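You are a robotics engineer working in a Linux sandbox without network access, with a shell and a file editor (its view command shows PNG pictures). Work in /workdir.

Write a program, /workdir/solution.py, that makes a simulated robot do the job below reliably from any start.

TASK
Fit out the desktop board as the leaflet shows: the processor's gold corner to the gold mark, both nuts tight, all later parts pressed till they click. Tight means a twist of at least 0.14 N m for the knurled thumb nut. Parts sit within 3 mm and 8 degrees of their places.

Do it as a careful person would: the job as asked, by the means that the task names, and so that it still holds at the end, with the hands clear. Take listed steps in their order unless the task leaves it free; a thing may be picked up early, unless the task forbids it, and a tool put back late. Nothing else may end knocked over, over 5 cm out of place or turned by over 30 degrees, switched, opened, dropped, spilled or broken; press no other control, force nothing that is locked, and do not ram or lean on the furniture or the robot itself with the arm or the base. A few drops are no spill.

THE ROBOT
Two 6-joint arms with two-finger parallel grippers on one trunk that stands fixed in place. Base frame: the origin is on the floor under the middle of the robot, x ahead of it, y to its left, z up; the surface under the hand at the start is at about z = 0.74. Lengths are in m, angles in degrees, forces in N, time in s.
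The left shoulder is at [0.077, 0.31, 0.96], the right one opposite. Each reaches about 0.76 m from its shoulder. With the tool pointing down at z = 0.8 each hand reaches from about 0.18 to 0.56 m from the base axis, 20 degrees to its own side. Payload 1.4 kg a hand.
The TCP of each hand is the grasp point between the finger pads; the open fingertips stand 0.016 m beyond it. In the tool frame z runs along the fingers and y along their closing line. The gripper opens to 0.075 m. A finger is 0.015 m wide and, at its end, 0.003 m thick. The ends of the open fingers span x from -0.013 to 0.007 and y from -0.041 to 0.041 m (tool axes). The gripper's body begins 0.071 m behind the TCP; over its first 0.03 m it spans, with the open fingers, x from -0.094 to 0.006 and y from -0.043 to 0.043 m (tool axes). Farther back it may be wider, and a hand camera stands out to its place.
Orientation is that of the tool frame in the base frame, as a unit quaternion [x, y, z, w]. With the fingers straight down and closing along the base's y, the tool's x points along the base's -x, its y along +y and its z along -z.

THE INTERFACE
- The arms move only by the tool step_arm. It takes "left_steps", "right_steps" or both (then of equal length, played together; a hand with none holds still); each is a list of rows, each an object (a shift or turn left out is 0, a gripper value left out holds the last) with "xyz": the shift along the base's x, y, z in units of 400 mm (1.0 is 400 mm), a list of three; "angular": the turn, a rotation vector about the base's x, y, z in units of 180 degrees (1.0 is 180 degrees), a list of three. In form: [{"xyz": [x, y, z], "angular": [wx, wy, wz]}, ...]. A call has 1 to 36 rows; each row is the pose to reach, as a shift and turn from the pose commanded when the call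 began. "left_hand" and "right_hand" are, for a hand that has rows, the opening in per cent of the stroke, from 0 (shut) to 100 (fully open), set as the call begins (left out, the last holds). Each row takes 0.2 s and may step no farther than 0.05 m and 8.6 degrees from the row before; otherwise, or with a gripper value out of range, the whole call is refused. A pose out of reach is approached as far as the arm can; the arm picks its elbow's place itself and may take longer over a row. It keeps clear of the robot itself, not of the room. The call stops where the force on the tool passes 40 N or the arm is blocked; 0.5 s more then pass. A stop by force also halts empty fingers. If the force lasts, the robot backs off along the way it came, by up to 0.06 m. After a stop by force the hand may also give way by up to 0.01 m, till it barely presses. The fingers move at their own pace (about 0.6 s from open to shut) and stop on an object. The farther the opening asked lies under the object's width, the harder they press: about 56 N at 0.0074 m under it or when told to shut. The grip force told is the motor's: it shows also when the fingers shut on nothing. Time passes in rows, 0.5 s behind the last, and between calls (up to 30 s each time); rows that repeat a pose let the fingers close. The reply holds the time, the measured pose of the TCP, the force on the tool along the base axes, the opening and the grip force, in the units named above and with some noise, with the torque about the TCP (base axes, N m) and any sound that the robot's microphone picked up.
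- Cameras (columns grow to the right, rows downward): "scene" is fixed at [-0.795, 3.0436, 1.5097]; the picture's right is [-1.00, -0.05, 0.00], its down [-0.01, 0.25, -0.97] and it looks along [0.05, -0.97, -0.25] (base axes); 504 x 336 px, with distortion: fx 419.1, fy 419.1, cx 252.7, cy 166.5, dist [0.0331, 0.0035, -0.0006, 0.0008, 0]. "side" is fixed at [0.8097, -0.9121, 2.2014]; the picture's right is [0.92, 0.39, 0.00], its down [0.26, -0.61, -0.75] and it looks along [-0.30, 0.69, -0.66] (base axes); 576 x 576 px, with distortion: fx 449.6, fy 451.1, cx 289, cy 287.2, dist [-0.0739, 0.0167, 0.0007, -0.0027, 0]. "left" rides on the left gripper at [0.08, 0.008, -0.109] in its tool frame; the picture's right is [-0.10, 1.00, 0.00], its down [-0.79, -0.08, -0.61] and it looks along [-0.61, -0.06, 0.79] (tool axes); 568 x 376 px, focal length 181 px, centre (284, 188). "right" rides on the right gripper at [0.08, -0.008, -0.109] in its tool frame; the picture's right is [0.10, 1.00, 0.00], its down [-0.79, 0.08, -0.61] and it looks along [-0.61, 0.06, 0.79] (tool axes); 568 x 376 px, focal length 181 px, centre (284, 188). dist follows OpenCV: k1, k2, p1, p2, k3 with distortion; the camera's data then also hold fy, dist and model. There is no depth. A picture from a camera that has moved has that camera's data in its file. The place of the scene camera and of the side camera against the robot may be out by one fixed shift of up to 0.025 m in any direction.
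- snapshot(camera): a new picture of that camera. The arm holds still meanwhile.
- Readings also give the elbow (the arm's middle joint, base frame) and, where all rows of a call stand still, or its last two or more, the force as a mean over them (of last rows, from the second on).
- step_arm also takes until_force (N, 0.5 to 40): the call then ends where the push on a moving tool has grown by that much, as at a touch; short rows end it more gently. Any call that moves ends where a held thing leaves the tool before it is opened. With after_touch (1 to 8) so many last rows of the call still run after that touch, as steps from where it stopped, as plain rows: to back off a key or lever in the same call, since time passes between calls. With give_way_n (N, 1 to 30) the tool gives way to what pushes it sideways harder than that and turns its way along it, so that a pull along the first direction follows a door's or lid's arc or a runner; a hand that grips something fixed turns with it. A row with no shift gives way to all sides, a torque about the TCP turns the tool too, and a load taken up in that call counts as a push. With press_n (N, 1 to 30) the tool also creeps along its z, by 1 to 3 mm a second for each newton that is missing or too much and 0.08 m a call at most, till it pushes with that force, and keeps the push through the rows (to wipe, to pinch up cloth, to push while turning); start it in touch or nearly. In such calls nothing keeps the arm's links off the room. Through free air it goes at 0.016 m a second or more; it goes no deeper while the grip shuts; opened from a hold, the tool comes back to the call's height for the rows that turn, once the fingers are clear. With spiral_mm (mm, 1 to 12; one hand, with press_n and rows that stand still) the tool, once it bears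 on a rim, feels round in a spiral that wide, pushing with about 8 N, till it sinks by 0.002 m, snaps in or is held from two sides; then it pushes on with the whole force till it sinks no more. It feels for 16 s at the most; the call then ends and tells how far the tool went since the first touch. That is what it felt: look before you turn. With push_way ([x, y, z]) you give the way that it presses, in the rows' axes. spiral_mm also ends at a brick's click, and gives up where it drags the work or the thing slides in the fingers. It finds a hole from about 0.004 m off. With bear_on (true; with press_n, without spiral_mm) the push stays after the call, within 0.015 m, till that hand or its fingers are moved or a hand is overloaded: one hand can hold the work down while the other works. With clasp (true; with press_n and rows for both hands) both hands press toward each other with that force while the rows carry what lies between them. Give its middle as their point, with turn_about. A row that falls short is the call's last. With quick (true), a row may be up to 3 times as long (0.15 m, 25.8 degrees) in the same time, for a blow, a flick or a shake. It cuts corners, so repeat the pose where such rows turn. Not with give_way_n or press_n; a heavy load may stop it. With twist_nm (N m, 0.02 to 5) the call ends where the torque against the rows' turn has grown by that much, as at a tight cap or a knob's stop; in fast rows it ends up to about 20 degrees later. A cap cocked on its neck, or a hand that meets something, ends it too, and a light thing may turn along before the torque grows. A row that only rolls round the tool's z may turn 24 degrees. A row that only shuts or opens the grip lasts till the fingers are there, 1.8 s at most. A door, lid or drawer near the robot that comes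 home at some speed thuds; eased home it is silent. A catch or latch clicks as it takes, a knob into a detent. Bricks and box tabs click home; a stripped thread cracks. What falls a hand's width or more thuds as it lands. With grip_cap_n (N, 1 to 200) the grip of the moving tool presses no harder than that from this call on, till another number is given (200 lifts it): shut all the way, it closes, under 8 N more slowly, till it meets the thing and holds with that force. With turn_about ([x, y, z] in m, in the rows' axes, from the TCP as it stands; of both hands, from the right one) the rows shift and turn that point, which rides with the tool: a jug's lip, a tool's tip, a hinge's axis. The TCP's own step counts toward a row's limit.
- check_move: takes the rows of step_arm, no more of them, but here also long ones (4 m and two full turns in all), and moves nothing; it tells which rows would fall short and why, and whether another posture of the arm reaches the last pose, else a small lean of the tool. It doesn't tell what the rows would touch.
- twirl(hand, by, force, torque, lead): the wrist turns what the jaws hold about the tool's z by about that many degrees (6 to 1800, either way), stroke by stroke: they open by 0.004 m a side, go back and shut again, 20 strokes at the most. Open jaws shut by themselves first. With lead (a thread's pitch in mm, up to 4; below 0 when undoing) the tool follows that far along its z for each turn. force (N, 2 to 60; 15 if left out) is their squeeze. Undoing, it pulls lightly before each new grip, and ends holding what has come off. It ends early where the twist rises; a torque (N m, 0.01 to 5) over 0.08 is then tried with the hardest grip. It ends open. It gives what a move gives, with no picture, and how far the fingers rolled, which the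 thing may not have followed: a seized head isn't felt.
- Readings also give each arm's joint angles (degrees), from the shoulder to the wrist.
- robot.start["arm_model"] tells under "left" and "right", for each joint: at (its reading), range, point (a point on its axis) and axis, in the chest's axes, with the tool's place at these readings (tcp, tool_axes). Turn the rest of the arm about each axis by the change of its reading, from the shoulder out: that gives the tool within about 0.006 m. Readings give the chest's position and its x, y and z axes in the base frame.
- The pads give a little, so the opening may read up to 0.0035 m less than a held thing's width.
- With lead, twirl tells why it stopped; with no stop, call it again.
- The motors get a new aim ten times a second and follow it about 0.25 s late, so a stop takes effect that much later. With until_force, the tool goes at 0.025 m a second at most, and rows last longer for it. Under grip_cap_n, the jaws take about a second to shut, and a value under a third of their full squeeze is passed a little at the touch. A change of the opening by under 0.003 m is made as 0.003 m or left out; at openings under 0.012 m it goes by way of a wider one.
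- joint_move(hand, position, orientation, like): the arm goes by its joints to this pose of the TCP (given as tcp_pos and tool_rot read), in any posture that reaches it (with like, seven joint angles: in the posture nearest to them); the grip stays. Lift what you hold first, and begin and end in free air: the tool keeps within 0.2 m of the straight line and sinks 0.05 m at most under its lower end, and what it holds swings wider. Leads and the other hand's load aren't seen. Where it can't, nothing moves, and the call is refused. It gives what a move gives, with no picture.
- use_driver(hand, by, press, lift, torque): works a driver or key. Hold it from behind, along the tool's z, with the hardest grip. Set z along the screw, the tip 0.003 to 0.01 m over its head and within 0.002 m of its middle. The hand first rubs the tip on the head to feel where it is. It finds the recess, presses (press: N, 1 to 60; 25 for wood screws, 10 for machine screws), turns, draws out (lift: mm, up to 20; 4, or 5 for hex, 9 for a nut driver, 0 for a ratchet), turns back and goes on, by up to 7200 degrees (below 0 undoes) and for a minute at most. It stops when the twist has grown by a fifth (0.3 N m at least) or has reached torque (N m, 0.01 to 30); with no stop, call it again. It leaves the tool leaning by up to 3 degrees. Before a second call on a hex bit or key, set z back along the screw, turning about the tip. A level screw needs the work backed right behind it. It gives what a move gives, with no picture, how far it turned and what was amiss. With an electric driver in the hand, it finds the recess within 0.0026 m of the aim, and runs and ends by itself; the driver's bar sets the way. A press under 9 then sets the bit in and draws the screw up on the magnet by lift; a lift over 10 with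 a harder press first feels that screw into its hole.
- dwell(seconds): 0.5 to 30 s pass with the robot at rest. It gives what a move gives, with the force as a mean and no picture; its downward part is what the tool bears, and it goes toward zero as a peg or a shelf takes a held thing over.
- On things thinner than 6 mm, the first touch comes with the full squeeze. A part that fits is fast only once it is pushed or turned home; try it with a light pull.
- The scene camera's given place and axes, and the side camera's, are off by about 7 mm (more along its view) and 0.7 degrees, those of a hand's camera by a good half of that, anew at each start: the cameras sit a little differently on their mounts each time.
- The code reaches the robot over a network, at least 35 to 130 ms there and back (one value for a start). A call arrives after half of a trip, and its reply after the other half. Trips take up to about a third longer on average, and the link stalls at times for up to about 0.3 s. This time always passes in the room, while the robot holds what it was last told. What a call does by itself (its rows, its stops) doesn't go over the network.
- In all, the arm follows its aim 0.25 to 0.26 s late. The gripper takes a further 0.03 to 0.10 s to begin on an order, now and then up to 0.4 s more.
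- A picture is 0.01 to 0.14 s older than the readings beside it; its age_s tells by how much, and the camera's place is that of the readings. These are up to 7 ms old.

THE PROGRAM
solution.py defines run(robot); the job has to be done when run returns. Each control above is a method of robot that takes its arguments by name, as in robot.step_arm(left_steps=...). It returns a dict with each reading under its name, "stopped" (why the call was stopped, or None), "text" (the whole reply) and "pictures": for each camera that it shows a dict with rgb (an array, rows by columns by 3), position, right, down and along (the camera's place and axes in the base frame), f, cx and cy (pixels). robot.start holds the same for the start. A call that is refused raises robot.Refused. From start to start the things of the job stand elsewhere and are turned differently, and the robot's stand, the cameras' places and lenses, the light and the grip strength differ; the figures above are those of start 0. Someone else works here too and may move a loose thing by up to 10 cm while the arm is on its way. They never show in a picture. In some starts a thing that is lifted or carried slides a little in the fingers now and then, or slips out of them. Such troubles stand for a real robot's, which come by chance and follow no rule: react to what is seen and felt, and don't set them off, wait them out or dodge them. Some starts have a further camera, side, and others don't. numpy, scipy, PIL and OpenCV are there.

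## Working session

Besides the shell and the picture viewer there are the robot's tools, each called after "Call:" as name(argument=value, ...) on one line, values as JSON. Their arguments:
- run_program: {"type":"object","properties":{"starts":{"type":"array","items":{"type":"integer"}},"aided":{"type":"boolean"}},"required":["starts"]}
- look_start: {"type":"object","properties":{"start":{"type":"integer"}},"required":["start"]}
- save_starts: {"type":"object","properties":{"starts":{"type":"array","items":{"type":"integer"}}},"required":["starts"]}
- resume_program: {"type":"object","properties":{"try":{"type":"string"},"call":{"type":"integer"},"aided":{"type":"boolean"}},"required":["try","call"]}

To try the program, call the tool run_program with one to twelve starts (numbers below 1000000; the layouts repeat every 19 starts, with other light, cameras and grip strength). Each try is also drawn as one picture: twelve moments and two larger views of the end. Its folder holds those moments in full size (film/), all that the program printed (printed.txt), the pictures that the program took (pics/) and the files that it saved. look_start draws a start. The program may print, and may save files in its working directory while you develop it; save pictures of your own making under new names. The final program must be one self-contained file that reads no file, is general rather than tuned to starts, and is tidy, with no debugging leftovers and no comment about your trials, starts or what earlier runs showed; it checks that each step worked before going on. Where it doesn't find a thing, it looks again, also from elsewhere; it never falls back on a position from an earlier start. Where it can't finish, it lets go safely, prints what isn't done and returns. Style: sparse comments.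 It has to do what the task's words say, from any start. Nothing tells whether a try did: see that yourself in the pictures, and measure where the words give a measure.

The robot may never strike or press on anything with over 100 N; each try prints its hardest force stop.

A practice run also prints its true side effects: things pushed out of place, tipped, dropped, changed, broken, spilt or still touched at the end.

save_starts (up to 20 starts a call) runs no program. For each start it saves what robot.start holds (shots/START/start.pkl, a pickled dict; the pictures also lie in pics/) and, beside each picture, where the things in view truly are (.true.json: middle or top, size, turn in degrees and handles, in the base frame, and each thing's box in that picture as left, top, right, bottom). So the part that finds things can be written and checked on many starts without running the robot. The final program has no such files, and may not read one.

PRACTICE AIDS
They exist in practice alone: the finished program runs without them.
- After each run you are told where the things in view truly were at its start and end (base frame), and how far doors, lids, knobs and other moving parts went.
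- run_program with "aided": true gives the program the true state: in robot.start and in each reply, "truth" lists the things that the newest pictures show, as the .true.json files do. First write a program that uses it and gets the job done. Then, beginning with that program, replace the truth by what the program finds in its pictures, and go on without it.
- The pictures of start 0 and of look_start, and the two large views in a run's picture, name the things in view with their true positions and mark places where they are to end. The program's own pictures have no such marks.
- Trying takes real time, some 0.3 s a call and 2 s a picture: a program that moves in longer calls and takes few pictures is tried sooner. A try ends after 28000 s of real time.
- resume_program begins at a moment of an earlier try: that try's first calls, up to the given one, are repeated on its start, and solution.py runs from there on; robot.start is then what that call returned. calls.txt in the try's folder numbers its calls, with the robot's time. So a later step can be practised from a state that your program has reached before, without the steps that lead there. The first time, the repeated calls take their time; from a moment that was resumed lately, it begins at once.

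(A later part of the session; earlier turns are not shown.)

```bash
cd /workdir && cat src/n_look.py src/o_pick.py
```

```text
# ---------------------------------------------------------------- looking

def about(T, point, covariance):
    """The covariance of a pose from one about a point, both in the outer axes."""
    A = carry(T[:3, 3] - point)
    return A @ covariance @ A.T


def lying_doubt(part, T, across, up, tilt, yaw):
    return about(T, apply(T, part.model.middle), spread(np.array([across, across, up]), np.array([tilt, tilt, yaw])))


class Lookout:
    """Both hands as carriers of cameras."""

    def __init__(self, robot):
        self.cal = Calibration({side: nominal_mount(side) for side in SIDE})
        self.hands = {side: Hand(robot, side, self.cal) for side in SIDE}
        for side, hand in self.hands.items():
            hand.other = self.hands[OTHER[side]]
        self.steps, self.scene, self.watching = leaflet(), None, None
        self.kinds = [kind for step in self.steps for kind in step]

    def go(self, hand, T, terrain, opening=None):
        hand.other.park(terrain)
        hand.travel(T, terrain, opening)

    def sight_fingers(self, view):
        """Tells the calibration where the camera sits, from the fingers in its picture."""
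        camera, blocked = view.camera, view.blocked
        view.camera, view.blocked = self.cal.mount(view.side), blocked | (np.arange(HEIGHT) >= 232)[:, None]
        fit = Fit(fingers(view.opening), np.eye(4), spread(8, 0.8), [view],
                  rounds=(1, 1) if self.cal.fingers[view.side] else (3, 2, 1, 1))
        if fit.share > 0.6:
            noise = np.linalg.inv(fit.information + np.linalg.inv(spread(30, 5))) + spread(0.2, 0.2)
            self.cal.add_fingers(view.side, inv(view.camera) @ fit.T, np.linalg.inv(noise))
            self.cal.solve()
        view.camera, view.blocked = camera, blocked

    def sight_board(self, hand):
        """Takes a picture for the calibration and for finding things."""
        view, cal = hand.look(), self.cal
        self.sight_fingers(view)
        hand.frame(view)
        if cal.sightings[hand.side]:
            fit = Fit(BOARD, cal.board, 4 * view.doubt, [view], view.hand, (2, 1, 1))
        else:
            fit = max((Fit(BOARD, cal.board, view.doubt, [view], view.hand, (3, 2, 2, 1, 1), T)
                       for T in search_board(view)[:2] + [cal.board]), key=lambda f: f.share)
        note('sight', hand.side, fit.share, fit.count)
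        if fit.share > 0.55 and fit.count > 60:
            cal.add_board(view, fit)
            view.board = inv(view.camera) @ fit.T
            cal.solve(3)
        return view

    def board_in(self, hand, view):
        """The board's pose as this picture shows it."""
        scene = self.scene
        held = [(h.part.model, h.load) for h in self.hands.values() if h.part is not None]
        fit = Fit(BOARD, scene.board, 4 * view.doubt + spread(0.5, 0.1), [view], view.hand + held + scene.things(), (2, 1, 1))
        note('board', fit.share, fit.count, difference(fit.T, scene.board))
        return fit

    def look(self, hand):
        """A picture taken in free air, which also serves the calibration."""
        view = hand.look()
        fit = self.board_in(hand, view)
        if fit.share > 0.6 and fit.count > 150:
            self.cal.add_board(view, fit)
            self.cal.solve(1)
            hand.frame(view)
        return view

    def viewpoints(self, hand, terrain, target, distance):
        """Free poses of the tool that show a place, each with its readings and the cost of its distance and posture."""
        radial, mount = np.arctan2(*(target - shoulder(hand.side))[1::-1]), self.cal.mount(hand.side)
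        yaw, tilt, roll, right, down, far = np.random.default_rng(0).uniform(
            (-50 * DEG, -20 * DEG, -108 * DEG, -0.8, -0.65, 0), (50 * DEG, 70 * DEG, 108 * DEG, 0.8, -0.2, 1), (12000, 6)).T
        R, far = pointing(radial + yaw, tilt, roll), 1 + 1.3 * far ** 2
        sight = (R @ mount[:3, :3] @ np.c_[right, down, 1 + 0 * far][..., None])[..., 0]
        sight /= norm(sight)[:, None]
        T = pose(R, target - sight * (distance * far)[:, None] - R @ mount[:3, 3])
        q, room = self.cal.reach(hand.side, T)
        cost = 2 * (far - 1) + 0.6 * right ** 2 + 2 * (down + 0.3) ** 2 + 0.1 * norm(q - hand.q) + 0.1 * abs(roll)
        ok = np.flatnonzero(room > 6 * DEG)
        ok = ok[terrain.headroom(T[ok], hand.balls(0.075)[::2]) > hand.ROOM + 0.001]
        return T[ok], q[ok], cost[ok], sight[ok]

    def viewpoint(self, hand, terrain, target, distance, unlike=None):
        """The cost and the tool's pose for a steep, free view of a place, which may have to be unlike another camera's."""
        T, _, cost, sight = self.viewpoints(hand, terrain, target, distance)
        ray = target - sight[:, None] * np.linspace(0.03, distance, 25)[:, None]
        cost = cost + 4 * (1 + sight[:, 2]) + 3 * (terrain.distance(ray).min(1) < 0.003)
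        if unlike is not None:
            cost += 3 * lack(norm(target - sight * distance - unlike[:3, 3]), distance)
        return (cost.min(), T[cost.argmin()]) if len(cost) else (np.inf, None)

    def crossing_view(self, holder, tool, terrain):
        """The other tool's pose for a view of the held part that adds the most to the holder's own, if there is one."""
        hand, kind, load = holder.other, holder.part.kind, tool @ holder.grasp.G[0]
        target = apply(load, kind.model.middle)
        T, q, cost, sight = self.viewpoints(hand, terrain, target, 0.13 + 0.5 * kind.radius)
        own = target - (tool @ self.cal.mount(holder.side))[:3, 3]
        cost = cost / 2 - np.log(1.01 - (sight @ own / norm(own)) ** 2) + 2 * lack(-sight[:, 2], 0.5)
        ok = np.argsort(cost)
        ok = ok[hand.room(q[ok], terrain, 0.075, 0.012) > hand.ROOM][:600] if len(ok) else ok
        marks, normals = apply(load, kind.skin.points[::7]), kind.skin.normals[::7] @ load[:3, :3].T
        back = (T[ok] @ self.cal.mount(hand.side))[:, None, :3, 3] - marks
        ray = marks[:, None] + back[:, :, None] * np.geomspace(0.02, 0.9, 14)[:, None]
        free = np.minimum(*hand_distance(apply(inv(tool), ray), holder.opening)).min(2) > 0
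        free &= (ray[..., 2] > terrain.height(ray)).all(2)
        facing = np.maximum((back * normals).sum(2), 0)
        cost = cost[ok] - 1.5 * np.log((facing * free).sum(1) / facing.sum(1) + 0.01)
        return T[ok[cost.argmin()]] if len(ok) else None

    def table_places(self, side):
        return apply(self.cal.board, np.array([(0.12, 0.2, 0), (0.1, 0.37, 0), (-0.16, 0.33, 0), (-0.17, 0.1, 0)]) * (1, SIDE[side], 1))

    def survey(self):
        cal, views = self.cal, []
        overhead = Terrain([], 0.83)
        self.hands['left'].drive([self.hands['left'].parking])
        for side in ('right', 'left'):
            hand, s = self.hands[side], SIDE[side]
            hand.travel(pose(pointing(-15 * s * DEG, 25 * DEG), (0.44, 0.09 * s - 0.05, 0.95)), overhead)
            views.append(self.sight_board(hand))
            for yaw, tilt, roll, (x, y, z) in ((45, 10, -50, (-0.07, 0.07, 0.9)), (10, 45, 20, (0.05, 0.09, 0.9)),
                                               (30, 15, 80, (-0.08, 0.1, 0.91))):
                T = pose(pointing(-s * yaw * DEG, tilt * DEG, -s * roll * DEG), cal.board[:3, 3] * (1, 1, 0) + (x, s * y, z))
                while cal.reach(side, T)[1] < 6 * DEG:
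                    T = shifted(T, 0.03 * (shoulder(side) - T[:3, 3]) * (1, 1, 0))
                hand.travel(T, overhead)
                views.append(self.sight_board(hand))
            if len(cal.sightings[side]) < 2:
                raise Stuck('the board was not found')
            terrain = Terrain([(Model([box((170, 400), 640, (0, 300), WHITE)]), cal.board)], 0.825)
            for place in self.table_places(side):
                hand.travel(self.viewpoint(hand, terrain, place, 0.22)[1], terrain)
                views.append(self.sight_board(hand))
            hand.park(terrain)
        for view in views:
            self.hands[view.side].frame(view)
        self.scene = Scene(cal.board, self.kinds, views)
        self.take_stock(views)

    def take_stock(self, views):
        """Finds all loose parts anew, with closer looks at what is in doubt or was out of sight."""
        scene, visited = self.scene, [np.zeros(3)]
        loose = [part for part in scene.parts if part.state == 'loose']
        for rounds in range(3):
            scene.find(loose, views)
            places = [part.middle for part in loose if part.T is not None and part.trust < 0.45]
            if any(part.trust < 0.3 for part in loose):
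                places += scene.unexplained(views)
            before = len(views)
            note('stock', ' '.join('%s(%d,%d)%.2f' % (p.kind.name[:6], *p.middle[:2] * 1e3, p.trust) if p.T is not None else p.kind.name + '?' for p in loose))
            for place in sorted(places, key=lambda p: p[1])[:10 * (rounds < 2)]:
                if norm(np.array(visited) - place).min() > 0.045:
                    visited.append(place)
                    views = views + self.glance(place, 0.16)
            if len(views) == before:
                break

    def glance(self, place, distance, unlike=None):
        """A picture of a place from close by, with the free hand that sees it best, as a list of one or none."""
        terrain = self.scene.terrain()
        (_, T), hand = min(((self.viewpoint(hand, terrain, place, distance, unlike), hand) for hand in self.hands.values()
                            if hand.part is None), key=lambda o: o[0][0] + norm(place - shoulder(o[1].side)))
        if T is None:
            return []
        self.go(hand, T, terrain, 0.075)
        return [self.look(hand)]

    def examine(self, part, views):
        """Sets the part's pose from close pictures. Tells whether it is there."""
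        scene, kind = self.scene, part.kind
        if part.state != 'loose':
            doubt = lying_doubt(part, part.T, *((3, 0.7, 0.5, 2) if part.state == 'home' else (3, 2, 5, 5)))
            fits = [(scene.measure(part, part.T, doubt, views), 1)]
        else:
            found = scene.search(kind, views, part.middle, 0.006 + 0.15 * kind.radius, scene.hider([part]), 4)
            poses = [(scene.settle(kind, T), share) for T, _, share in found if share > max(0.15, found[0][2] - 0.25)]
            fits = [(scene.measure(part, T, lying_doubt(part, T, 3, 0.7, 1.5, 6), views), share) for T, share in poses]
        fits.sort(key=lambda f: -f[0].share - 0.5 * f[1])
        note('examine', kind.name, [(f.share, f.count, share) for f, share in fits], fits and fits[0][0].T, view=views[-1], show=[(part.model, f.T) for f, _ in fits])
        if not fits or fits[0][0].share < 0.45:
            return False
        part.T = fits[0][0].T
        return True

    def locate(self, part):
        """Sets the part's pose from close by. Where it isn't found, the search goes wider and wider."""
        scene, views, wider = self.scene, [], 0
        for _ in range(9):
            if part.T is not None:
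                place, distance = part.middle, 0.125 + 0.7 * part.kind.radius
                close = self.glance(place, distance)
                scene.review(close, part)
                if close and self.examine(part, close):
                    return
                again = self.glance(place, distance, close[0].camera if close else None)
                if again and self.examine(part, again):
                    return
                part.lose(place)
                views += close + again
            elif wider == 0 and part.last is not None:
                wider, views = 1, views + self.glance(part.last, 0.26)
            elif wider == 1:
                wider = 2
                for shift in 0.08 * np.array([X, Y, -X, -Y]):
                    views += self.glance(part.last + shift, 0.2)
            else:
                self.take_stock([view for side in SIDE for place in self.table_places(side) for view in self.glance(place, 0.22)])
                views, wider = [], wider + 2
                if wider > 6:
                    break
            if part.T is None and views:
                scene.find([p for p in scene.parts if p.T is None], views)
                note('refind', part.T)
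        raise Stuck('the %s was not found' % part.kind.name)

    def in_hand(self, hand, views, around):
        """Measures how the hand holds its part. The first view is its own."""
        tool, fits = views[0].tool, []
        axes = np.kron(np.eye(2), tool[:3, :3])
        for size, rounds in ((len(views), (2, 1, 1)[-1 - len(views):]), (5, (3, 2, 1, 1))):
            doubt = axes @ spread(np.array([1.2 * size, 0.4, size]), np.array([0.5, max(1.5, 2 * size - 3), 0.5])) @ axes.T
            T = tool @ hand.prior
            fits.append(Fit(hand.part.model, T, about(T, apply(tool, ANCHOR), doubt), views, lambda v: v.hand + around, rounds))
            if fits[0].share > 0.65:
                break
        fit = max(fits, key=lambda f: f.share + 0.1 * (f is fits[0]))
        for view in views: note('in hand', [(f.share, f.count) for f in fits], difference(inv(tool) @ fit.T, hand.prior), view=view, show=[(hand.part.model, fit.T)])
        hand.grasp.G[0] = inv(tool) @ fit.T
        if fit is not fits[0] and fit.share > 0.6:
            hand.prior = hand.grasp.G[0].copy()
        return fit

    def watch(self, holder, tool, terrain):
        """Sets the free hand where its camera shows the held part from another side."""
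        hand, T, self.watching = holder.other, self.crossing_view(holder, tool, terrain), None
        note('watch', T)
        if T is not None:
            hand.travel(T, terrain, 0.075)
            view = self.look(hand)
            fit = self.board_in(hand, view)
            if fit.share > 0.5 and fit.count > 80:
                self.watching = inv(fit.T) @ view.camera

    def side_views(self, hand, board):
        """The watching hand's picture, if there is one, placed to agree with this pose of the board."""
        if self.watching is None:
            return []
        view = hand.other.look()
        view.camera = board @ self.watching
        return [view]

    def sight_seat(self, hand, free=False):
        """Measures the held part and the board together. Tells the board's pose."""
        view, scene = self.look(hand) if free else hand.look(), self.scene
        fit = self.board_in(hand, view)
        board = fit.T if fit.share > 0.5 else scene.board
        seated = [(p.model, board @ inv(scene.board) @ p.T) for p in scene.parts if p.state == 'seated']
        self.in_hand(hand, [view] + self.side_views(hand, board), [(BOARD, board)] + seated)
        return board


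# ---------------------------------------------------------------- taking hold

def squared(G, planned):
    """A measured grasp as the closing fingers leave it: centred between them and square to them."""
    miss = planned @ inv(G)
    slip, turned = ANCHOR - apply(miss, ANCHOR), -rotvec(miss[:3, :3])[1]
    return pose(ry(turned), ANCHOR + slip * (1, 0, 1)) @ shifted(planned, -ANCHOR)


class Beside:
    """The room beside a hand that holds a part in the air."""

    def __init__(self, terrain, hand):
        self.terrain, self.hand, self.from_tool, self.from_part = terrain, hand, inv(hand.tool), inv(hand.load)

    def clearance(self, poses, balls):
        points, model = apply(poses, balls[:, :3]), self.hand.part.model
        beyond = abs(apply(self.from_part, points) - model.middle) - (model.high - model.low) / 2
        gaps = np.min([*hand_distance(apply(self.from_tool, points), self.hand.opening), norm(np.maximum(beyond, 0))], 0)
        return np.minimum((gaps - balls[:, 3]).min(1), self.terrain.clearance(poses, balls))

    def way_out(self, T, opening):
        """How far open fingers have to draw back to be clear."""
        depths = np.arange(0.008, 0.06, 0.002)
        swept = np.vstack([opened(FINGER_BALLS, opening * share) for share in (0, 0.5, 1)])
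        clear = self.clearance(T @ pose(p=-np.outer(depths, Z)), swept) > 0.005
        return depths[clear.argmax() if clear.any() else -1]


class Handler(Lookout):
    """Picks parts up, passes them from hand to hand and lays them down."""

    library = {}

    def grasps(self, kind):
        if kind not in self.library:
            self.library = {kind: grasps_of(kind)}
        return self.library[kind]

    def widest(self, T, width, terrain, least):
        """The widest opening up to 16 mm over a width that leaves the fingers room."""
        slacks = np.linspace(least, 0.016, 6)
        room = terrain.clearance(shifted(T, 0.004 * Z), opened(FINGER_BALLS, width + slacks))
        return min(width + slacks[np.argmax(np.minimum(np.minimum(room, 0.006), slacks / 2) + 0.01 * slacks)], 0.075)

    def approach(self, hand, part, grasp, room, way, depth, doubt, around):
        """Brings the open fingers round a part from depth away. Tells whether the part was there."""
        for tries in range(7):
            view = self.look(hand)
            fit = Fit(part.model, part.T, doubt(part.T), [view], view.hand + around, (1, 1) if tries else (2, 1, 1))
            note('again', fit.share, fit.count, difference(fit.T, part.T), view=view, show=[(part.model, fit.T)])
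            if fit.share < 0.3:
                return False
            part.T = fit.T
            T = part.T @ inv(grasp.G[0])
            hand.run_in(T, room, way, depth)
            miss = apply(inv(T) @ hand.tool, ANCHOR) - ANCHOR
            note('arrive', miss)
            if norm(miss * (1, 0.4, 1)) < 0.0015 + 0.0003 * tries or tries == 6:
                return True
            hand.glide(shifted(T, -way * (depth + 0.008)), 0.012)

    def close(self, hand, part, grasp):
        hand.grip(0)
        note('shut', hand.opening, grasp.width, hand.reply[hand.side + '_finger_force'])
        if not -0.005 < hand.opening - grasp.width[0] < 0.003 or hand.opening < 0.0004:
            return False
        hand.part, part.state = part, 'held'
        hand.grasp = Grasps(squared(inv(hand.tool) @ part.T, grasp.G[0])[None], grasp.width, grasp.cost)
        hand.prior = hand.grasp.G[0].copy()
        return True

    def pick(self, part, planner):
        """Takes the part from where it lies. Tells the hand that holds it, if one does."""
        grasps, scene, kind = planner.grasps, self.scene, part.kind
        around, terrain = planner.terrain, scene.terrain()
        poses = part.T @ kind.twins[:1 if kind.turns else None]
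        rated = {side: rate_stations(self.cal, side, grasps, poses, around, PICKING) for side in SIDE}
        step = planner.best({side: (grasps, rated[side][0] + grasps.cost, planner.ends[side] - grasps.cost) for side in SIDE})
        if step.side is None:
            raise Stuck('there is no way to get the %s to its place' % kind.name)
        hand, width = self.hands[step.side], step.grasp.width[0]
        part.T = poses[rate_stations(self.cal, step.side, step.grasp, poses, around, PICKING)[1][0]]
        T = part.T @ inv(step.grasp.G[0])
        opening = self.widest(T, width, around, PICKING)
        depth = np.arange(0.008, 0.07, 0.004)
        depth = depth[np.argmax(terrain.clearance(shifted(T, np.outer(depth, Z)), hand_balls(opening + 0.004)) - 0.007 > -depth / 15)]
        depth = max(depth, apply(part.T, kind.hull)[:, 2].max() - apply(T, FINGER_BALLS[:, :3])[:, 2].min() + 0.003)
        note('pick', kind.name, step.side, step.cost, T, width, opening, depth, step.taker is not None)
        self.go(hand, shifted(T, (depth + 0.012) * Z), terrain, opening)
        if not self.approach(hand, part, step.grasp, terrain, -Z, depth, lambda T: lying_doubt(part, T, 2, 0.8, 0.7, 1.5), scene.around([part])):
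            return None
        held = self.close(hand, part, step.grasp)
        if not held:
            hand.grip(opening)
        hand.glide(shifted(hand.tool, (depth + 0.012) * Z))
        return hand if held else None

    def hand_over(self, giver, step, terrain):
        """Passes the part to the other hand. Tells the hand that then holds it."""
        taker, part, scene = giver.other, giver.part, self.scene
        self.go(giver, step.meeting, terrain)
        self.in_hand(giver, [giver.look()], scene.around())
        part.T, width = giver.load, step.taker.width[0]
        T = part.T @ inv(step.taker.G[0])
        opening, room = min(width + HANDING, 0.075), Beside(terrain, giver)
        depth = room.way_out(T, opening)
        note('hand over', giver.side, giver.tool, T, width, depth, hands_apart(giver.grasp, step.taker))
        taker.travel(T @ pose(p=-max(STAND_OFF, depth + 0.015) * Z), terrain, opening)
        doubt = lambda T: about(T, apply(T, part.model.middle), spread(1.8, 1.2))
        taken = self.approach(taker, part, step.taker, room, T[:3, 2], depth, doubt, scene.around()) and self.close(taker, part, step.taker)
        keeper, leaver = (taker, giver) if taken else (giver, taker)
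        leaver.part = None
        leaver.grip(min((giver.grasp.width[0] if taken else width) + HANDING, 0.075))
        depth = Beside(terrain, keeper).way_out(leaver.tool, leaver.opening)
        leaver.glide(leaver.tool @ pose(p=-max(STAND_OFF, depth + 0.015) * Z))
        leaver.park(terrain)
        return keeper

    def release(self, hand, T, terrain, state):
        part, hand.part, hand.droop = hand.part, None, np.zeros(6)
        hand.grip(self.widest(hand.tool, hand.grasp.width[0], terrain, LETTING_GO))
        part.T, part.state = T, state
        depth = apply(T, part.kind.hull)[:, 2].max() - apply(hand.tool, FINGER_BALLS[:, :3])[:, 2].min()
        hand.glide(shifted(hand.tool, (depth + 0.02) * Z))

    def lay_down(self, hand):
        """Puts the held part on a free place of the mat."""
        scene, kind, terrain = self.scene, hand.part.kind, self.scene.terrain()
        spots = apply(scene.board, np.array(list(itertools.product(*[np.arange(*b, 0.025) for b in scene.mat.T], [0]))))
        spots[:, 2] = TABLE_Z
        spots = spots[(terrain.height(spots, -2) < TABLE_Z + 0.001) & (norm(spots - shoulder(hand.side)) < 0.65)]
        for rests in (kind.rests, RESTS):
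            poses = np.vstack([kind.lying(rest, np.arange(12)[:, None] * 30 * DEG, spots).reshape(-1, 4, 4) for rest in rests])
            outline = apply(poses, kind.hull[::3])
            poses = poses[terrain.height(outline, 4).max(1) < TABLE_Z + 0.001]
            cost, at = rate_stations(self.cal, hand.side, hand.grasp, shifted(poses, 0.002 * Z), terrain, LETTING_GO)
            if np.isfinite(cost[0]):
                T = poses[at[0]]
                self.go(hand, shifted(T, 0.002 * Z) @ inv(hand.grasp.G[0]), terrain)
                hand.sink(hand.load[2, 3] - T[2, 3] + 0.001, T[:3, 3])
                return self.release(hand, T, terrain, 'loose')
        raise Stuck('there is no place to lay the %s down' % kind.name)
```

```bash
cd /workdir && cat src/p_seat.py src/q_job.py src/z_dev.py x9.py src/i_kinds.py
```

```text
# ---------------------------------------------------------------- seating

SEARCH = MM * np.array([(0, 0, 0)] * 2 + [(r * np.cos(a), r * np.sin(a), 0) for r, a in zip(
    0.6 * np.sqrt(np.arange(2, 24)), np.arange(22) * 137.5 * DEG)])
TIP = np.array([-0.75, 0, 14.6]) * MM
NUT_OPENING, PITCH, STROKE_STEP, LOOSE_TURNS, MOST_TURNS = 0.032, 0.0008, 6.9 * DEG, 5.9, 12


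class Fitter(Handler):
    """Sets parts into their seats, presses them home and turns the nuts."""

    def line_up(self, hand, entry, terrain, board):
        """Brings the part just over its entry, so that the shoulder alone will lower it in. Tells the board's pose."""
        def miss():
            point = apply(board, entry[:3, 3])
            swing, gap = jacobian(hand.side, hand.q, point)[:3, 1], hand.load[:3, 3] - point
            note('line up', (gap - swing * gap[2] / swing[2])[:2], gap[2])
            return norm(gap - swing * gap[2] / swing[2]) + max(-gap[2], 0) + max(gap[2] - 0.008, 0)

        for tries in range(10):
            q = self.cal.readings(hand.side, board @ entry @ inv(hand.grasp.G[0]))
            q[1] += 0.004 / jacobian(hand.side, q, apply(board, entry[:3, 3]))[2, 1]
            hand.run_in(self.cal.tool(hand.side, q), terrain)
            if miss() < 0.0011 + 0.0001 * tries:
                board = self.sight_seat(hand)
                if miss() < 0.0007 + 0.0001 * tries:
                    break
        return board

    def seat(self, hand, seat, terrain):
        """Sets the held part into a seat, which is given in the board's frame, and lets go."""
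        part, kind = hand.part, hand.part.kind
        entry, stop = shifted(seat, kind.entry * Z), shifted(seat, kind.stop * Z)
        self.go(hand, shifted(self.scene.board @ entry, 0.02 * Z) @ inv(hand.grasp.G[0]), terrain)
        self.watch(hand, shifted(hand.tool, -0.018 * Z), terrain)
        board = self.sight_seat(hand, True)
        for offset in SEARCH:
            board = self.line_up(hand, shifted(entry, offset), terrain, board)
            point, clicks = apply(board, seat[:3, 3]), hand.clicks
            home = self.cal.readings(hand.side, board @ shifted(stop, offset) @ inv(hand.grasp.G[0]))
            hand.push(5, point, hand.sink(hand.load[2, 3] - point[2] - kind.entry + 0.001, point))
            hand.push(10, point, home)
            felt = hand.load[2, 3] - point[2] + 0.0023
            seen = self.sight_seat(hand)
            miss = difference(hand.load, seen @ seat)
            note('peck', offset, felt, miss, hand.force)
            inside = (felt + miss[2]) / 2 < (kind.entry + kind.stop) / 2 + 0.0005
            if inside and kind.clicks:
                hand.press(point, home, clicks)
            hand.relax()
            if inside and kind.clicks and hand.clicks == clicks:
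                seen = self.sight_seat(hand)
                miss = difference(hand.load, seen @ seat)
                inside = miss[2] < kind.entry - 0.0007 and norm(miss[:2]) < 0.002
                note('no click', miss, inside)
            if inside or hand.clicks > clicks:
                part.fast = hand.clicks > clicks
                return self.release(hand, self.scene.board @ stop, terrain, 'seated')
            hand.glide(shifted(hand.tool, (point[2] + kind.entry + 0.01 - hand.load[2, 3]) * Z))
        raise Stuck('the %s does not go into its place' % kind.name)

    def sits(self, hand, part):
        """Looks whether a part that was let go sits in its seat."""
        scene, view = self.scene, hand.look()
        fit = self.board_in(hand, view)
        board = fit.T if fit.share > 0.5 else scene.board
        shift = board @ inv(scene.board)
        around = [(model, shift @ T) for model, T in scene.around([part])]
        T, views = shift @ part.T, [view] + self.side_views(hand, board)
        fit = max((Fit(part.model, T, lying_doubt(part, T, size, size, 2 * size, 2 * size), views, lambda v: v.hand + around, rounds)
                   for size, rounds in ((1, (1, 1)), (4, (3, 2, 1, 1)))), key=lambda f: f.share - 30 * norm(f.T[:3, 3] - T[:3, 3]))
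        distance, angle = part.kind.apart(fit.T, T)
        for view in views: note('sits', fit.share, difference(fit.T, T), view=view, show=[(part.model, fit.T)])
        if fit.share > 0.45 and distance < 0.0022 and angle < 4 * DEG:
            return True
        part.T, part.state = inv(shift) @ fit.T, 'astray'
        return False

    def press_home(self, part):
        """Presses on a part with the shut fingers till it clicks."""
        terrain, found = self.scene.terrain(), []
        top = part.T[:3, 3].copy()
        top[2] = terrain.height(top, 2)
        yaw, tilt, roll = [g.ravel() * DEG for g in np.meshgrid(np.arange(-30, 31, 15), np.arange(-20, 56, 5), np.arange(-90, 91, 30))]
        for hand in self.hands.values():
            R = pointing(np.arctan2(*(top - shoulder(hand.side))[1::-1]) + yaw, tilt, roll)
            T = pose(R, top - R @ TIP + np.outer(abs(R[:, 2, :2]) @ (0.00625, 0.0027), Z))
            room = np.minimum(*[self.cal.reach(hand.side, shifted(T, rise * Z))[1] for rise in (0, 0.02)])
            free = terrain.clearance(shifted(T, 0.005 * Z), hand_balls(0)[12:])
            cost = np.where((room > DEG) & (free > 0.003), 2 * lack(room, 12 * DEG) + 2 * lack(free, 0.008), np.inf)
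            cost += abs(tilt) + 0.3 * abs(roll) + abs(yaw * tilt) + 2 * norm(top - shoulder(hand.side))
            found.append((cost.min(), hand, T[cost.argmin()]))
        cost, hand, T = min(found, key=lambda f: f[0])
        if not np.isfinite(cost):
            raise Stuck('the %s is out of reach for a press' % part.kind.name)
        self.go(hand, shifted(T, 0.02 * Z), terrain, 0)
        fit, clicks = self.board_in(hand, self.look(hand)), hand.clicks
        if fit.share > 0.5:
            T = fit.T @ inv(self.scene.board) @ T
        for tries in range(4):
            hand.run_in(shifted(T, 0.004 * Z), terrain)
            if norm(hand.tool[:2, 3] - T[:2, 3]) < 0.0015:
                break
        point = apply(T, TIP)
        home = hand.sink(hand.tool[2, 3] - T[2, 3], point)
        hand.push(8, point, home)
        hand.press(point, home, clicks)
        for force in (35, 42):
            if hand.clicks == clicks:
                hand.shove(force, point, home)
        hand.relax()
        hand.glide(shifted(hand.tool, 0.02 * Z))
        part.fast = hand.clicks > clicks
        note('pressed', hand.side, T, part.fast)

    def strokes(self, part, home):
        """The hand that can turn a nut the farthest at one go, and its poses in the nut's frame from first to last."""
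        terrain, found = self.scene.terrain([part]), []
        for hand, depth, tilt in itertools.product(self.hands.values(), (0.012, 0.009, 0.006), np.arange(-20, 51, 5) * DEG):
            radial = np.arctan2(*(home[:3, 3] - shoulder(hand.side))[1::-1])
            R = pointing(radial + np.arange(22, -23, -1) * STROKE_STEP, tilt)
            T = pose(R, home[:3, 3] + (part.model.high[2] - depth) * Z - R @ ANCHOR)
            room = np.minimum(*[self.cal.reach(hand.side, shifted(T, rise * Z))[1] for rise in (0, 0.03)])
            free = terrain.clearance(T, hand_balls(NUT_OPENING))
            ease = np.minimum(room / (20 * DEG), free / 0.008)
            for count in (7, 11, 15, 19):
                least = np.lib.stride_tricks.sliding_window_view(ease, count).min(1)
                if least.max() > 0.2:
                    worth = np.log(count) - 2 * lack(least.max(), 1) + 60 * depth - 0.4 * abs(tilt)
                    found.append((worth, hand, inv(home) @ T[least.argmax():][:count]))
        if not found:
            raise Stuck('the nut is out of reach')
        return max(found, key=lambda f: f[0])[1:]

    def screw(self, part, most):
        """Turns a nut stroke by stroke, till it has made so many turns or is tight."""
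        home = self.scene.board @ part.seat
        hand, stroke = self.strokes(part, home)
        terrain, stops = self.scene.terrain(), 0
        height = lambda: max(part.kind.stop - PITCH * part.turns, 0)
        note('strokes', hand.side, len(stroke), home @ stroke[0])
        self.go(hand, shifted(home @ stroke[0], (height() + 0.03) * Z), terrain, NUT_OPENING)
        fit = self.board_in(hand, self.look(hand))
        place = pose(home[:3, :3], apply(fit.T, part.seat[:3, 3])) if fit.share > 0.5 else home
        hand.run_in(shifted(place @ stroke[0], height() * Z), terrain, -Z, 0.02)
        while True:
            path = [self.cal.readings(hand.side, T) for T in shifted(place @ stroke, height() * Z)]
            gap = hand.tool[:3, 3] - self.cal.tool(hand.side, path[0])[:3, 3]
            hand.grip(0)
            start = hand.tool
            aims = [aim + hand.bearing(-3 * Z, place[:3, 3], q) - hand.aim_for(q) for aim, q in zip(hand.ahead(path), path[1:])]
            reply = hand.drive(aims, twist_nm=0.2 + 0.08 * stops)
            turned = -difference(hand.tool, start)[5]
            part.turns += turned / (2 * np.pi)
            note('stroke', gap, hand.opening, turned / DEG, reply[hand.side + '_ft_torque'][2] * 100, part.turns)
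            stops = stops + 1 if 'torque' in (reply['stopped'] or '') else 0
            if stops == 2 or part.turns > most:
                break
            back = path[:max(int(turned / STROKE_STEP), 1)][::-1]
            hand.drive([hand.aim_for(hand.q)] * 3 + hand.ahead([hand.q] + back), opening=NUT_OPENING)
        hand.drive([hand.aim_for(hand.q)] * 3, opening=NUT_OPENING)
        hand.glide(shifted(hand.tool, 0.035 * Z))
        part.T = shifted(home, height() * Z)
        if part.turns > MOST_TURNS:
            raise Stuck('a nut does not get tight')


# ---------------------------------------------------------------- the job

class Job(Fitter):
    def fetch(self, part, seats):
        """Picks a part up and passes it on till a hand can seat it. Tells that hand, the seat and the room there."""
        kind, scene, hand = part.kind, self.scene, None
        for _ in range(4):
            self.locate(part)
            planner = Planner(self.cal, self.grasps(kind), scene.board @ seats, scene.terrain([part]))
            hand = self.pick(part, planner)
            if hand:
                break
        else:
            raise Stuck('the %s could not be picked up' % kind.name)
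        for _ in range(6):
            self.in_hand(hand, [hand.look()], scene.around())
            for short in (0, 0.002):
                cost, twin = rate_stations(self.cal, hand.side, hand.grasp, shifted(planner.seats, short * Z), planner.terrain, LETTING_GO)
                if np.isfinite(cost[0]):
                    break
            step = planner.best({hand.side: (hand.grasp, np.zeros(1), cost + 1500 * short)})
            note('next', cost, short, step.cost, step.taker is not None)
            if step.side is None:
                break
            if step.taker is None:
                return hand, seats[twin[0]], planner.terrain
            hand = self.hand_over(hand, step, planner.terrain)
        raise Stuck('there is no way to get the %s to its place' % kind.name)

    def attempt(self, part, seat):
        """One try to bring a part into its seat and make it fast."""
        kind = part.kind
        hand, turned, terrain = self.fetch(part, seat @ kind.twins)
        self.seat(hand, turned, terrain)
        if part.fast or not self.sits(hand, part):
            return
        if kind.clicks:
            self.press_home(part)
            if not part.fast:
                part.state = 'astray'
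        elif kind.stop:
            part.seat, part.turns = seat, 0
            others = [p for p in self.scene.parts if p.kind is kind and p is not part and p.state == 'seated']
            for nut in [part] + others:
                self.screw(nut, MOST_TURNS if others else LOOSE_TURNS)

    def fit_part(self, part, seat):
        for tries in range(4):
            try:
                self.attempt(part, seat)
            except Slipped as slip:
                note('SLIP', part.kind.name, slip.hand.load)
                self.mislay(slip.hand)
            except Stuck as trouble:
                note('STUCK', str(trouble))
                holders = [hand for hand in self.hands.values() if hand.part is part]
                if holders:
                    self.lay_down(holders[0])
                if tries or not holders:
                    raise
            if part.state == 'seated':
                return
        raise Stuck('the %s does not stay in its place' % part.kind.name)

    def mislay(self, hand):
        """Gives up a part that has left the fingers."""
        part, place = hand.part, apply(hand.load, hand.part.model.middle)
        hand.part = None
        part.lose(np.r_[place[:2], TABLE_Z + 0.01])
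        hand.glide(shifted(hand.tool, 0.02 * Z))

import pickle, time, os
np.set_printoptions(precision=2, suppress=True, linewidth=170)
LOG = []; NOW = [0, 0]; SHOTS = []
class Spy:
    def __init__(s, robot, n=0): s._r, s.start, s.Refused, s.n = robot, robot.start, robot.Refused, n
    def __getattr__(s, name):
        def call(**kw):
            s.n += 1
            r = getattr(s._r, name)(**kw)
            NOW[:] = s.n, r.get('t', NOW[1])
            t = ' | '.join(x for x in extra(r).split(' | ') if 'allow a turn' not in x and 'so far' not in x).replace('; the commanded pose is now the measured one','') if name != 'snapshot' else ''
            if t: note('!!', t[:300])
            LOG.append((s.n, name, {k: v for k, v in kw.items() if 'steps' not in k}, {k: v for k, v in r.items() if k != 'pictures'}))
            return r
        return call
    def __reduce__(s): return (int, (s.n,))
def extra(r):
    return ' | '.join(l for l in r['text'].split('\n') if not re.match(r'(t:|chest|(left|right)[_ ](tcp_pos|tool_rot|ft_|grip_w|finger_f|joint|elbow|mean))', l))
def plain(o): return {k: v for k, v in o.__dict__.items()}
import sys,types
def _register():
    m=sys.modules['sol']=types.ModuleType('sol');m.__dict__.update(globals())
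    for c in list(globals().values()):
        if isinstance(c,type) and c.__module__==__name__: c.__module__='sol'
        if isinstance(c,types.FunctionType) and c.__module__==__name__: c.__module__='sol'
def dump(o,name): _register();pickle.dump(o,open(name,'wb'))
class _Load(pickle.Unpickler):
    def find_class(s,m,n): return globals()[n] if m in('sol','__main__') and n in globals() else super().find_class(m,n)
def undump(name): _register();return _Load(open(name,'rb')).load()
def mmdeg(d): return np.r_[d[:3]*1e3,d[3:]/DEG]

def fmt(a):
    if isinstance(a,list) and a and isinstance(a[0],float): return ' '.join('%.1f'%x for x in a)+';'
    if isinstance(a,(list,tuple)): return '('+' '.join(fmt(x) for x in a)+')'
    if isinstance(a,np.ndarray):
        if a.shape==(4,4): return 'at%s z%s y%s'%((a[:3,3]*1e3).round().astype(int),a[:3,2].round(2),a[:3,1].round(2))
        if a.shape==(6,) and a.dtype.kind=='i': return ''.join('+' if x>0 else '-' for x in a)
        if a.shape==(6,): return str(mmdeg(a).round(1))
        return str((a*1e3).round(1))+'mm' if a.dtype.kind=='f' and abs(a).max()<.09 else str(a.round(2))
    if isinstance(a,(float,np.floating)): return '%.1fmm'%(a*1e3) if 0<abs(a)<.09 else '%.2f'%a if abs(a)<20 else '%.0f'%a
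    return str(a)
RUNS=[]
def note(*a,view=None,show=()):
    if a[0]=='run': return RUNS.append(a[1:])
    open('notes.txt','a').write('%d %.0fs '%tuple(NOW)+' '.join(fmt(x) for x in a)+'\n')
    if view is not None: SHOTS.append((NOW[0],a[0],dict(plain(view),hand=None,backdrop=None,strange=None,blocked=None,pixels=cv2.imencode('.jpg',view.pixels,[1,96,cv2.IMWRITE_JPEG_SAMPLING_FACTOR,cv2.IMWRITE_JPEG_SAMPLING_FACTOR_444])[1]),[([k.name for k in JOB[0].kinds if k.model is m],T) for m,T in show]))
JOB=[]
def save(job,name='state',logs=True):
    lib=job.library;job.library={}
    for v in job.scene.views if job.scene else []: v.backdrop=v.strange=None
    views=job.scene.views if job.scene and not logs else None
    if views: job.scene.views=[]
    dump(job,name+'.pkl');job.library=lib
    if views: job.scene.views=views
    if logs: dump((SHOTS,LOG),'log.pkl');dump(RUNS,'runs.pkl')
    note('saved',name,'cpu %.0f'%time.process_time())
def resume(robot,path):
    KINDS=leaflet();job=undump(path);spy=Spy(robot,job.hands['left'].robot);JOB[:]=[job]
    for h in job.hands.values(): h.robot=spy
    for k in job.kinds:
        new=[n for st in KINDS for n in st if n.name==k.name][0];k.__dict__.update(new.__dict__)
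    for p in job.scene.parts: p.model=p.kind.model
    return job
def begin(robot):
    job=Job(Spy(robot));JOB[:]=[job];return job
def fit(job,name,k=0):
    part=[p for p in job.scene.parts if p.kind.name==name][k];job.fit_part(part,part.kind.seats[k]);save(job,'after_'+name.replace(' ','_')+str(k or ''))

def shot(view,name): cv2.imwrite(name+'.png',view.pixels[::-1,::-1,::-1])

def guard(job,f):
    import traceback
    try: f()
    except Exception as e: note('EXC',traceback.format_exc()[-500:] if not isinstance(e,Stuck) else repr(e));print('EXC',repr(e)[:200],NOW)
    save(job)
def nth(job,name,k):
    kind=[q for q in job.kinds if q.name==name][0];return [p for p in job.scene.parts if p.kind is kind][k]

def whole(job,names=None,skip=()):
    import traceback
    res=[]
    for kind in job.kinds:
        for k,seat in enumerate(kind.seats):
            part=nth(job,kind.name,k)
            if part.state=='seated' or names and kind.name not in names or kind.name in skip: continue
            note('=====',kind.name,k);t=NOW[1]
            try: job.fit_part(part,seat);res.append('%s:%d'%(kind.name[:4],NOW[1]-t))
            except Exception as e:
                note('EXC',traceback.format_exc()[-600:] if not isinstance(e,Stuck) else repr(e));res.append('%s:FAIL'%kind.name[:4].upper())
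                for h in job.hands.values():
                    if h.part is not None:
                        h.part.lose(None);h.part=None;h.grip(.075);note('DROPPED')
                if kind.name in('processor','socket frame','cooler'):
                    if kind.name=='cooler': skip=skip+('thumb nut','fan')
            save(job,'after_'+kind.name.replace(' ','_')+str(k or ''),False)
    note('RESULT',' '.join(res));save(job)
def run(robot):
    job=begin(robot)
    guard(job,lambda:(job.survey(),save(job,'after_survey'),whole(job)))


# ---------------------------------------------------------------- the leaflet

RESTS = {'up': np.eye(3), 'front': ry(-np.pi / 2), 'back': ry(np.pi / 2), 'left': rx(-np.pi / 2), 'right': rx(np.pi / 2),
         'down': rx(np.pi)}


HOMES = {'memory stick': (0, (-75.5, 33.8, 6), (-75.5, 80.3, 6)), 'video card': (0, (144.5, 0, 6)), 'clock cell': (0, (76, -79, 5)),
         'processor': (1, (-36, 67, 13)), 'socket frame': (1, (-29, -60, 13)), 'stick drive': (1, (43, 51.5, 13)),
         'drive heat sink': (1, (47, -59, 13))}


DIAGONALS = [(1, 2, angle) for angle in (-35, -25, 25, 35)]


class Kind:
    """A kind of part. turns: how often it fits in a full turn. entry: its height over the seat at the first touch.

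    Its rests are named after the side that lies below, the usual ones before the bar."""

    def __init__(self, name, solids, seats, turns, entry, rests, body=None, skews=()):
        self.name, self.model, self.turns, self.entry = name, Model(solids), turns, entry * MM
        self.seats = [pose(p=np.array(seat) * MM) for seat in seats]
        self.skin, self.radius = Skin(self.model), norm(self.model.high - self.model.middle)
        self.rests = {name: RESTS[name] for name in rests.replace('|', '').split()}
        self.clicks = name not in ('processor', 'socket frame', 'cooler', 'thumb nut')
        self.stop = 0.005 if name == 'thumb nut' else 0
        self.usual = rests.split('|')[0].split()
        self.body, self.skews = body or [solid for solid in solids if solid.hard], skews
        self.twins = pose(rz(np.arange(turns or 24) * 2 * np.pi / (turns or 24)))
        self.hull = np.vstack([solid.corners for solid in self.body] + [self.skin.points[::4]])

    def apart(self, A, B):
        """The distance and the angle between two poses, as far as they can be told apart."""
        turned = A[:3, :3].T @ B[:3, :3]
        cosine = (np.einsum('nij,ij->n', self.twins[:, :3, :3], turned).max() - 1) / 2 if self.turns else turned[2, 2]
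        return norm(apply(A, self.model.middle) - apply(B, self.model.middle)), np.arccos(min(cosine, 1))

    def lying(self, rest, yaw, at):
        """Poses on a rest, with the part's middle over the given points and its lowest corner on their level."""
        R = self.rests[rest]
        drop = ((self.model.corners - self.model.middle) @ R[2]).min()
        R = rz(yaw) @ R
        return pose(R, at - drop * Z - R @ self.model.middle)


def leaflet():
    return [
        [Kind('processor', processor(), [(*SOCKET, 3)], 1, 2.7, 'up |', [box(40, 40, (0, 7), SILVER)])],
        [Kind('socket frame', socket_frame(), [(*SOCKET, 0)], 2, 5.7, 'up |', [box(74, 58, (0, 8), RED)])],
        [Kind('cooler', cooler(), [(*SOCKET, 10)], 2, 17.5, 'up | front')],
        [Kind('thumb nut', nut(), [(*at, 17) for at in STUDS], 0, 14.5, 'up | front down')],
        [Kind('fan', fan(), [(*SOCKET, 40)], 4, 3.5, 'up | down')],
        [Kind('square heat sink', square_sink(), [(62, 38, 1.5)], 4, 2.5, 'up | front down', [box(36, 36, (0, 15), GOLD)]),
         Kind('long heat sink', long_sink(), [(-109, 18, 1), (-109, -48, 1)], 2, 2.5, 'front | up down', [box(14, 56, (0, 24), GREY)])],
        [Kind('clock cell', cell(), [(18, 50, 1)], 2, 7.5, 'up | front'),
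         Kind('stick drive', drive(), [(14, -20, 2)], 1, 7, 'up |')],
        [Kind('drive heat sink', drive_sink(), [(14, -20, 5.5)], 2, 3.5, 'up | front')],
        [Kind('memory stick', memory(), [(-42, 86, 1.5), (-42, 106, 1.5)], 1, 4.5, 'up | left right')],
        [Kind('security module', security(), [(104, 66, 1.2)], 2, 5, 'front | up left down', None, DIAGONALS),
         Kind('buzzer', buzzer(), [(104, 102, 1)], 0, 3.3, 'front | up down'),
         Kind('start button', start_button(), [(62, 98, 1.2)], 2, 5, 'front | up left down', None, DIAGONALS),
         Kind('wireless module', wireless(), [(58, -14, 1.2)], 2, 5, 'front | up left')],
        [Kind('network card', network_card(), [(54, -70, 1.2)], 1, 5, 'front | back up')],
        [Kind('video card', video_card(), [(108, -50, 1.2)], 1, 5, 'up | front back')]]


class Part:
    """One part: its pose, if known. Its state is home, loose, held, astray on the board, or seated."""

    def __init__(self, kind):
        self.kind, self.model = kind, kind.model
        self.T, self.last, self.state, self.trust, self.fast = None, None, 'loose', 0, False

    def lose(self, place):
        self.T, self.last, self.state, self.trust = None, place, 'loose', 0

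    @property
    def middle(self):
        return apply(self.T, self.model.middle)
```

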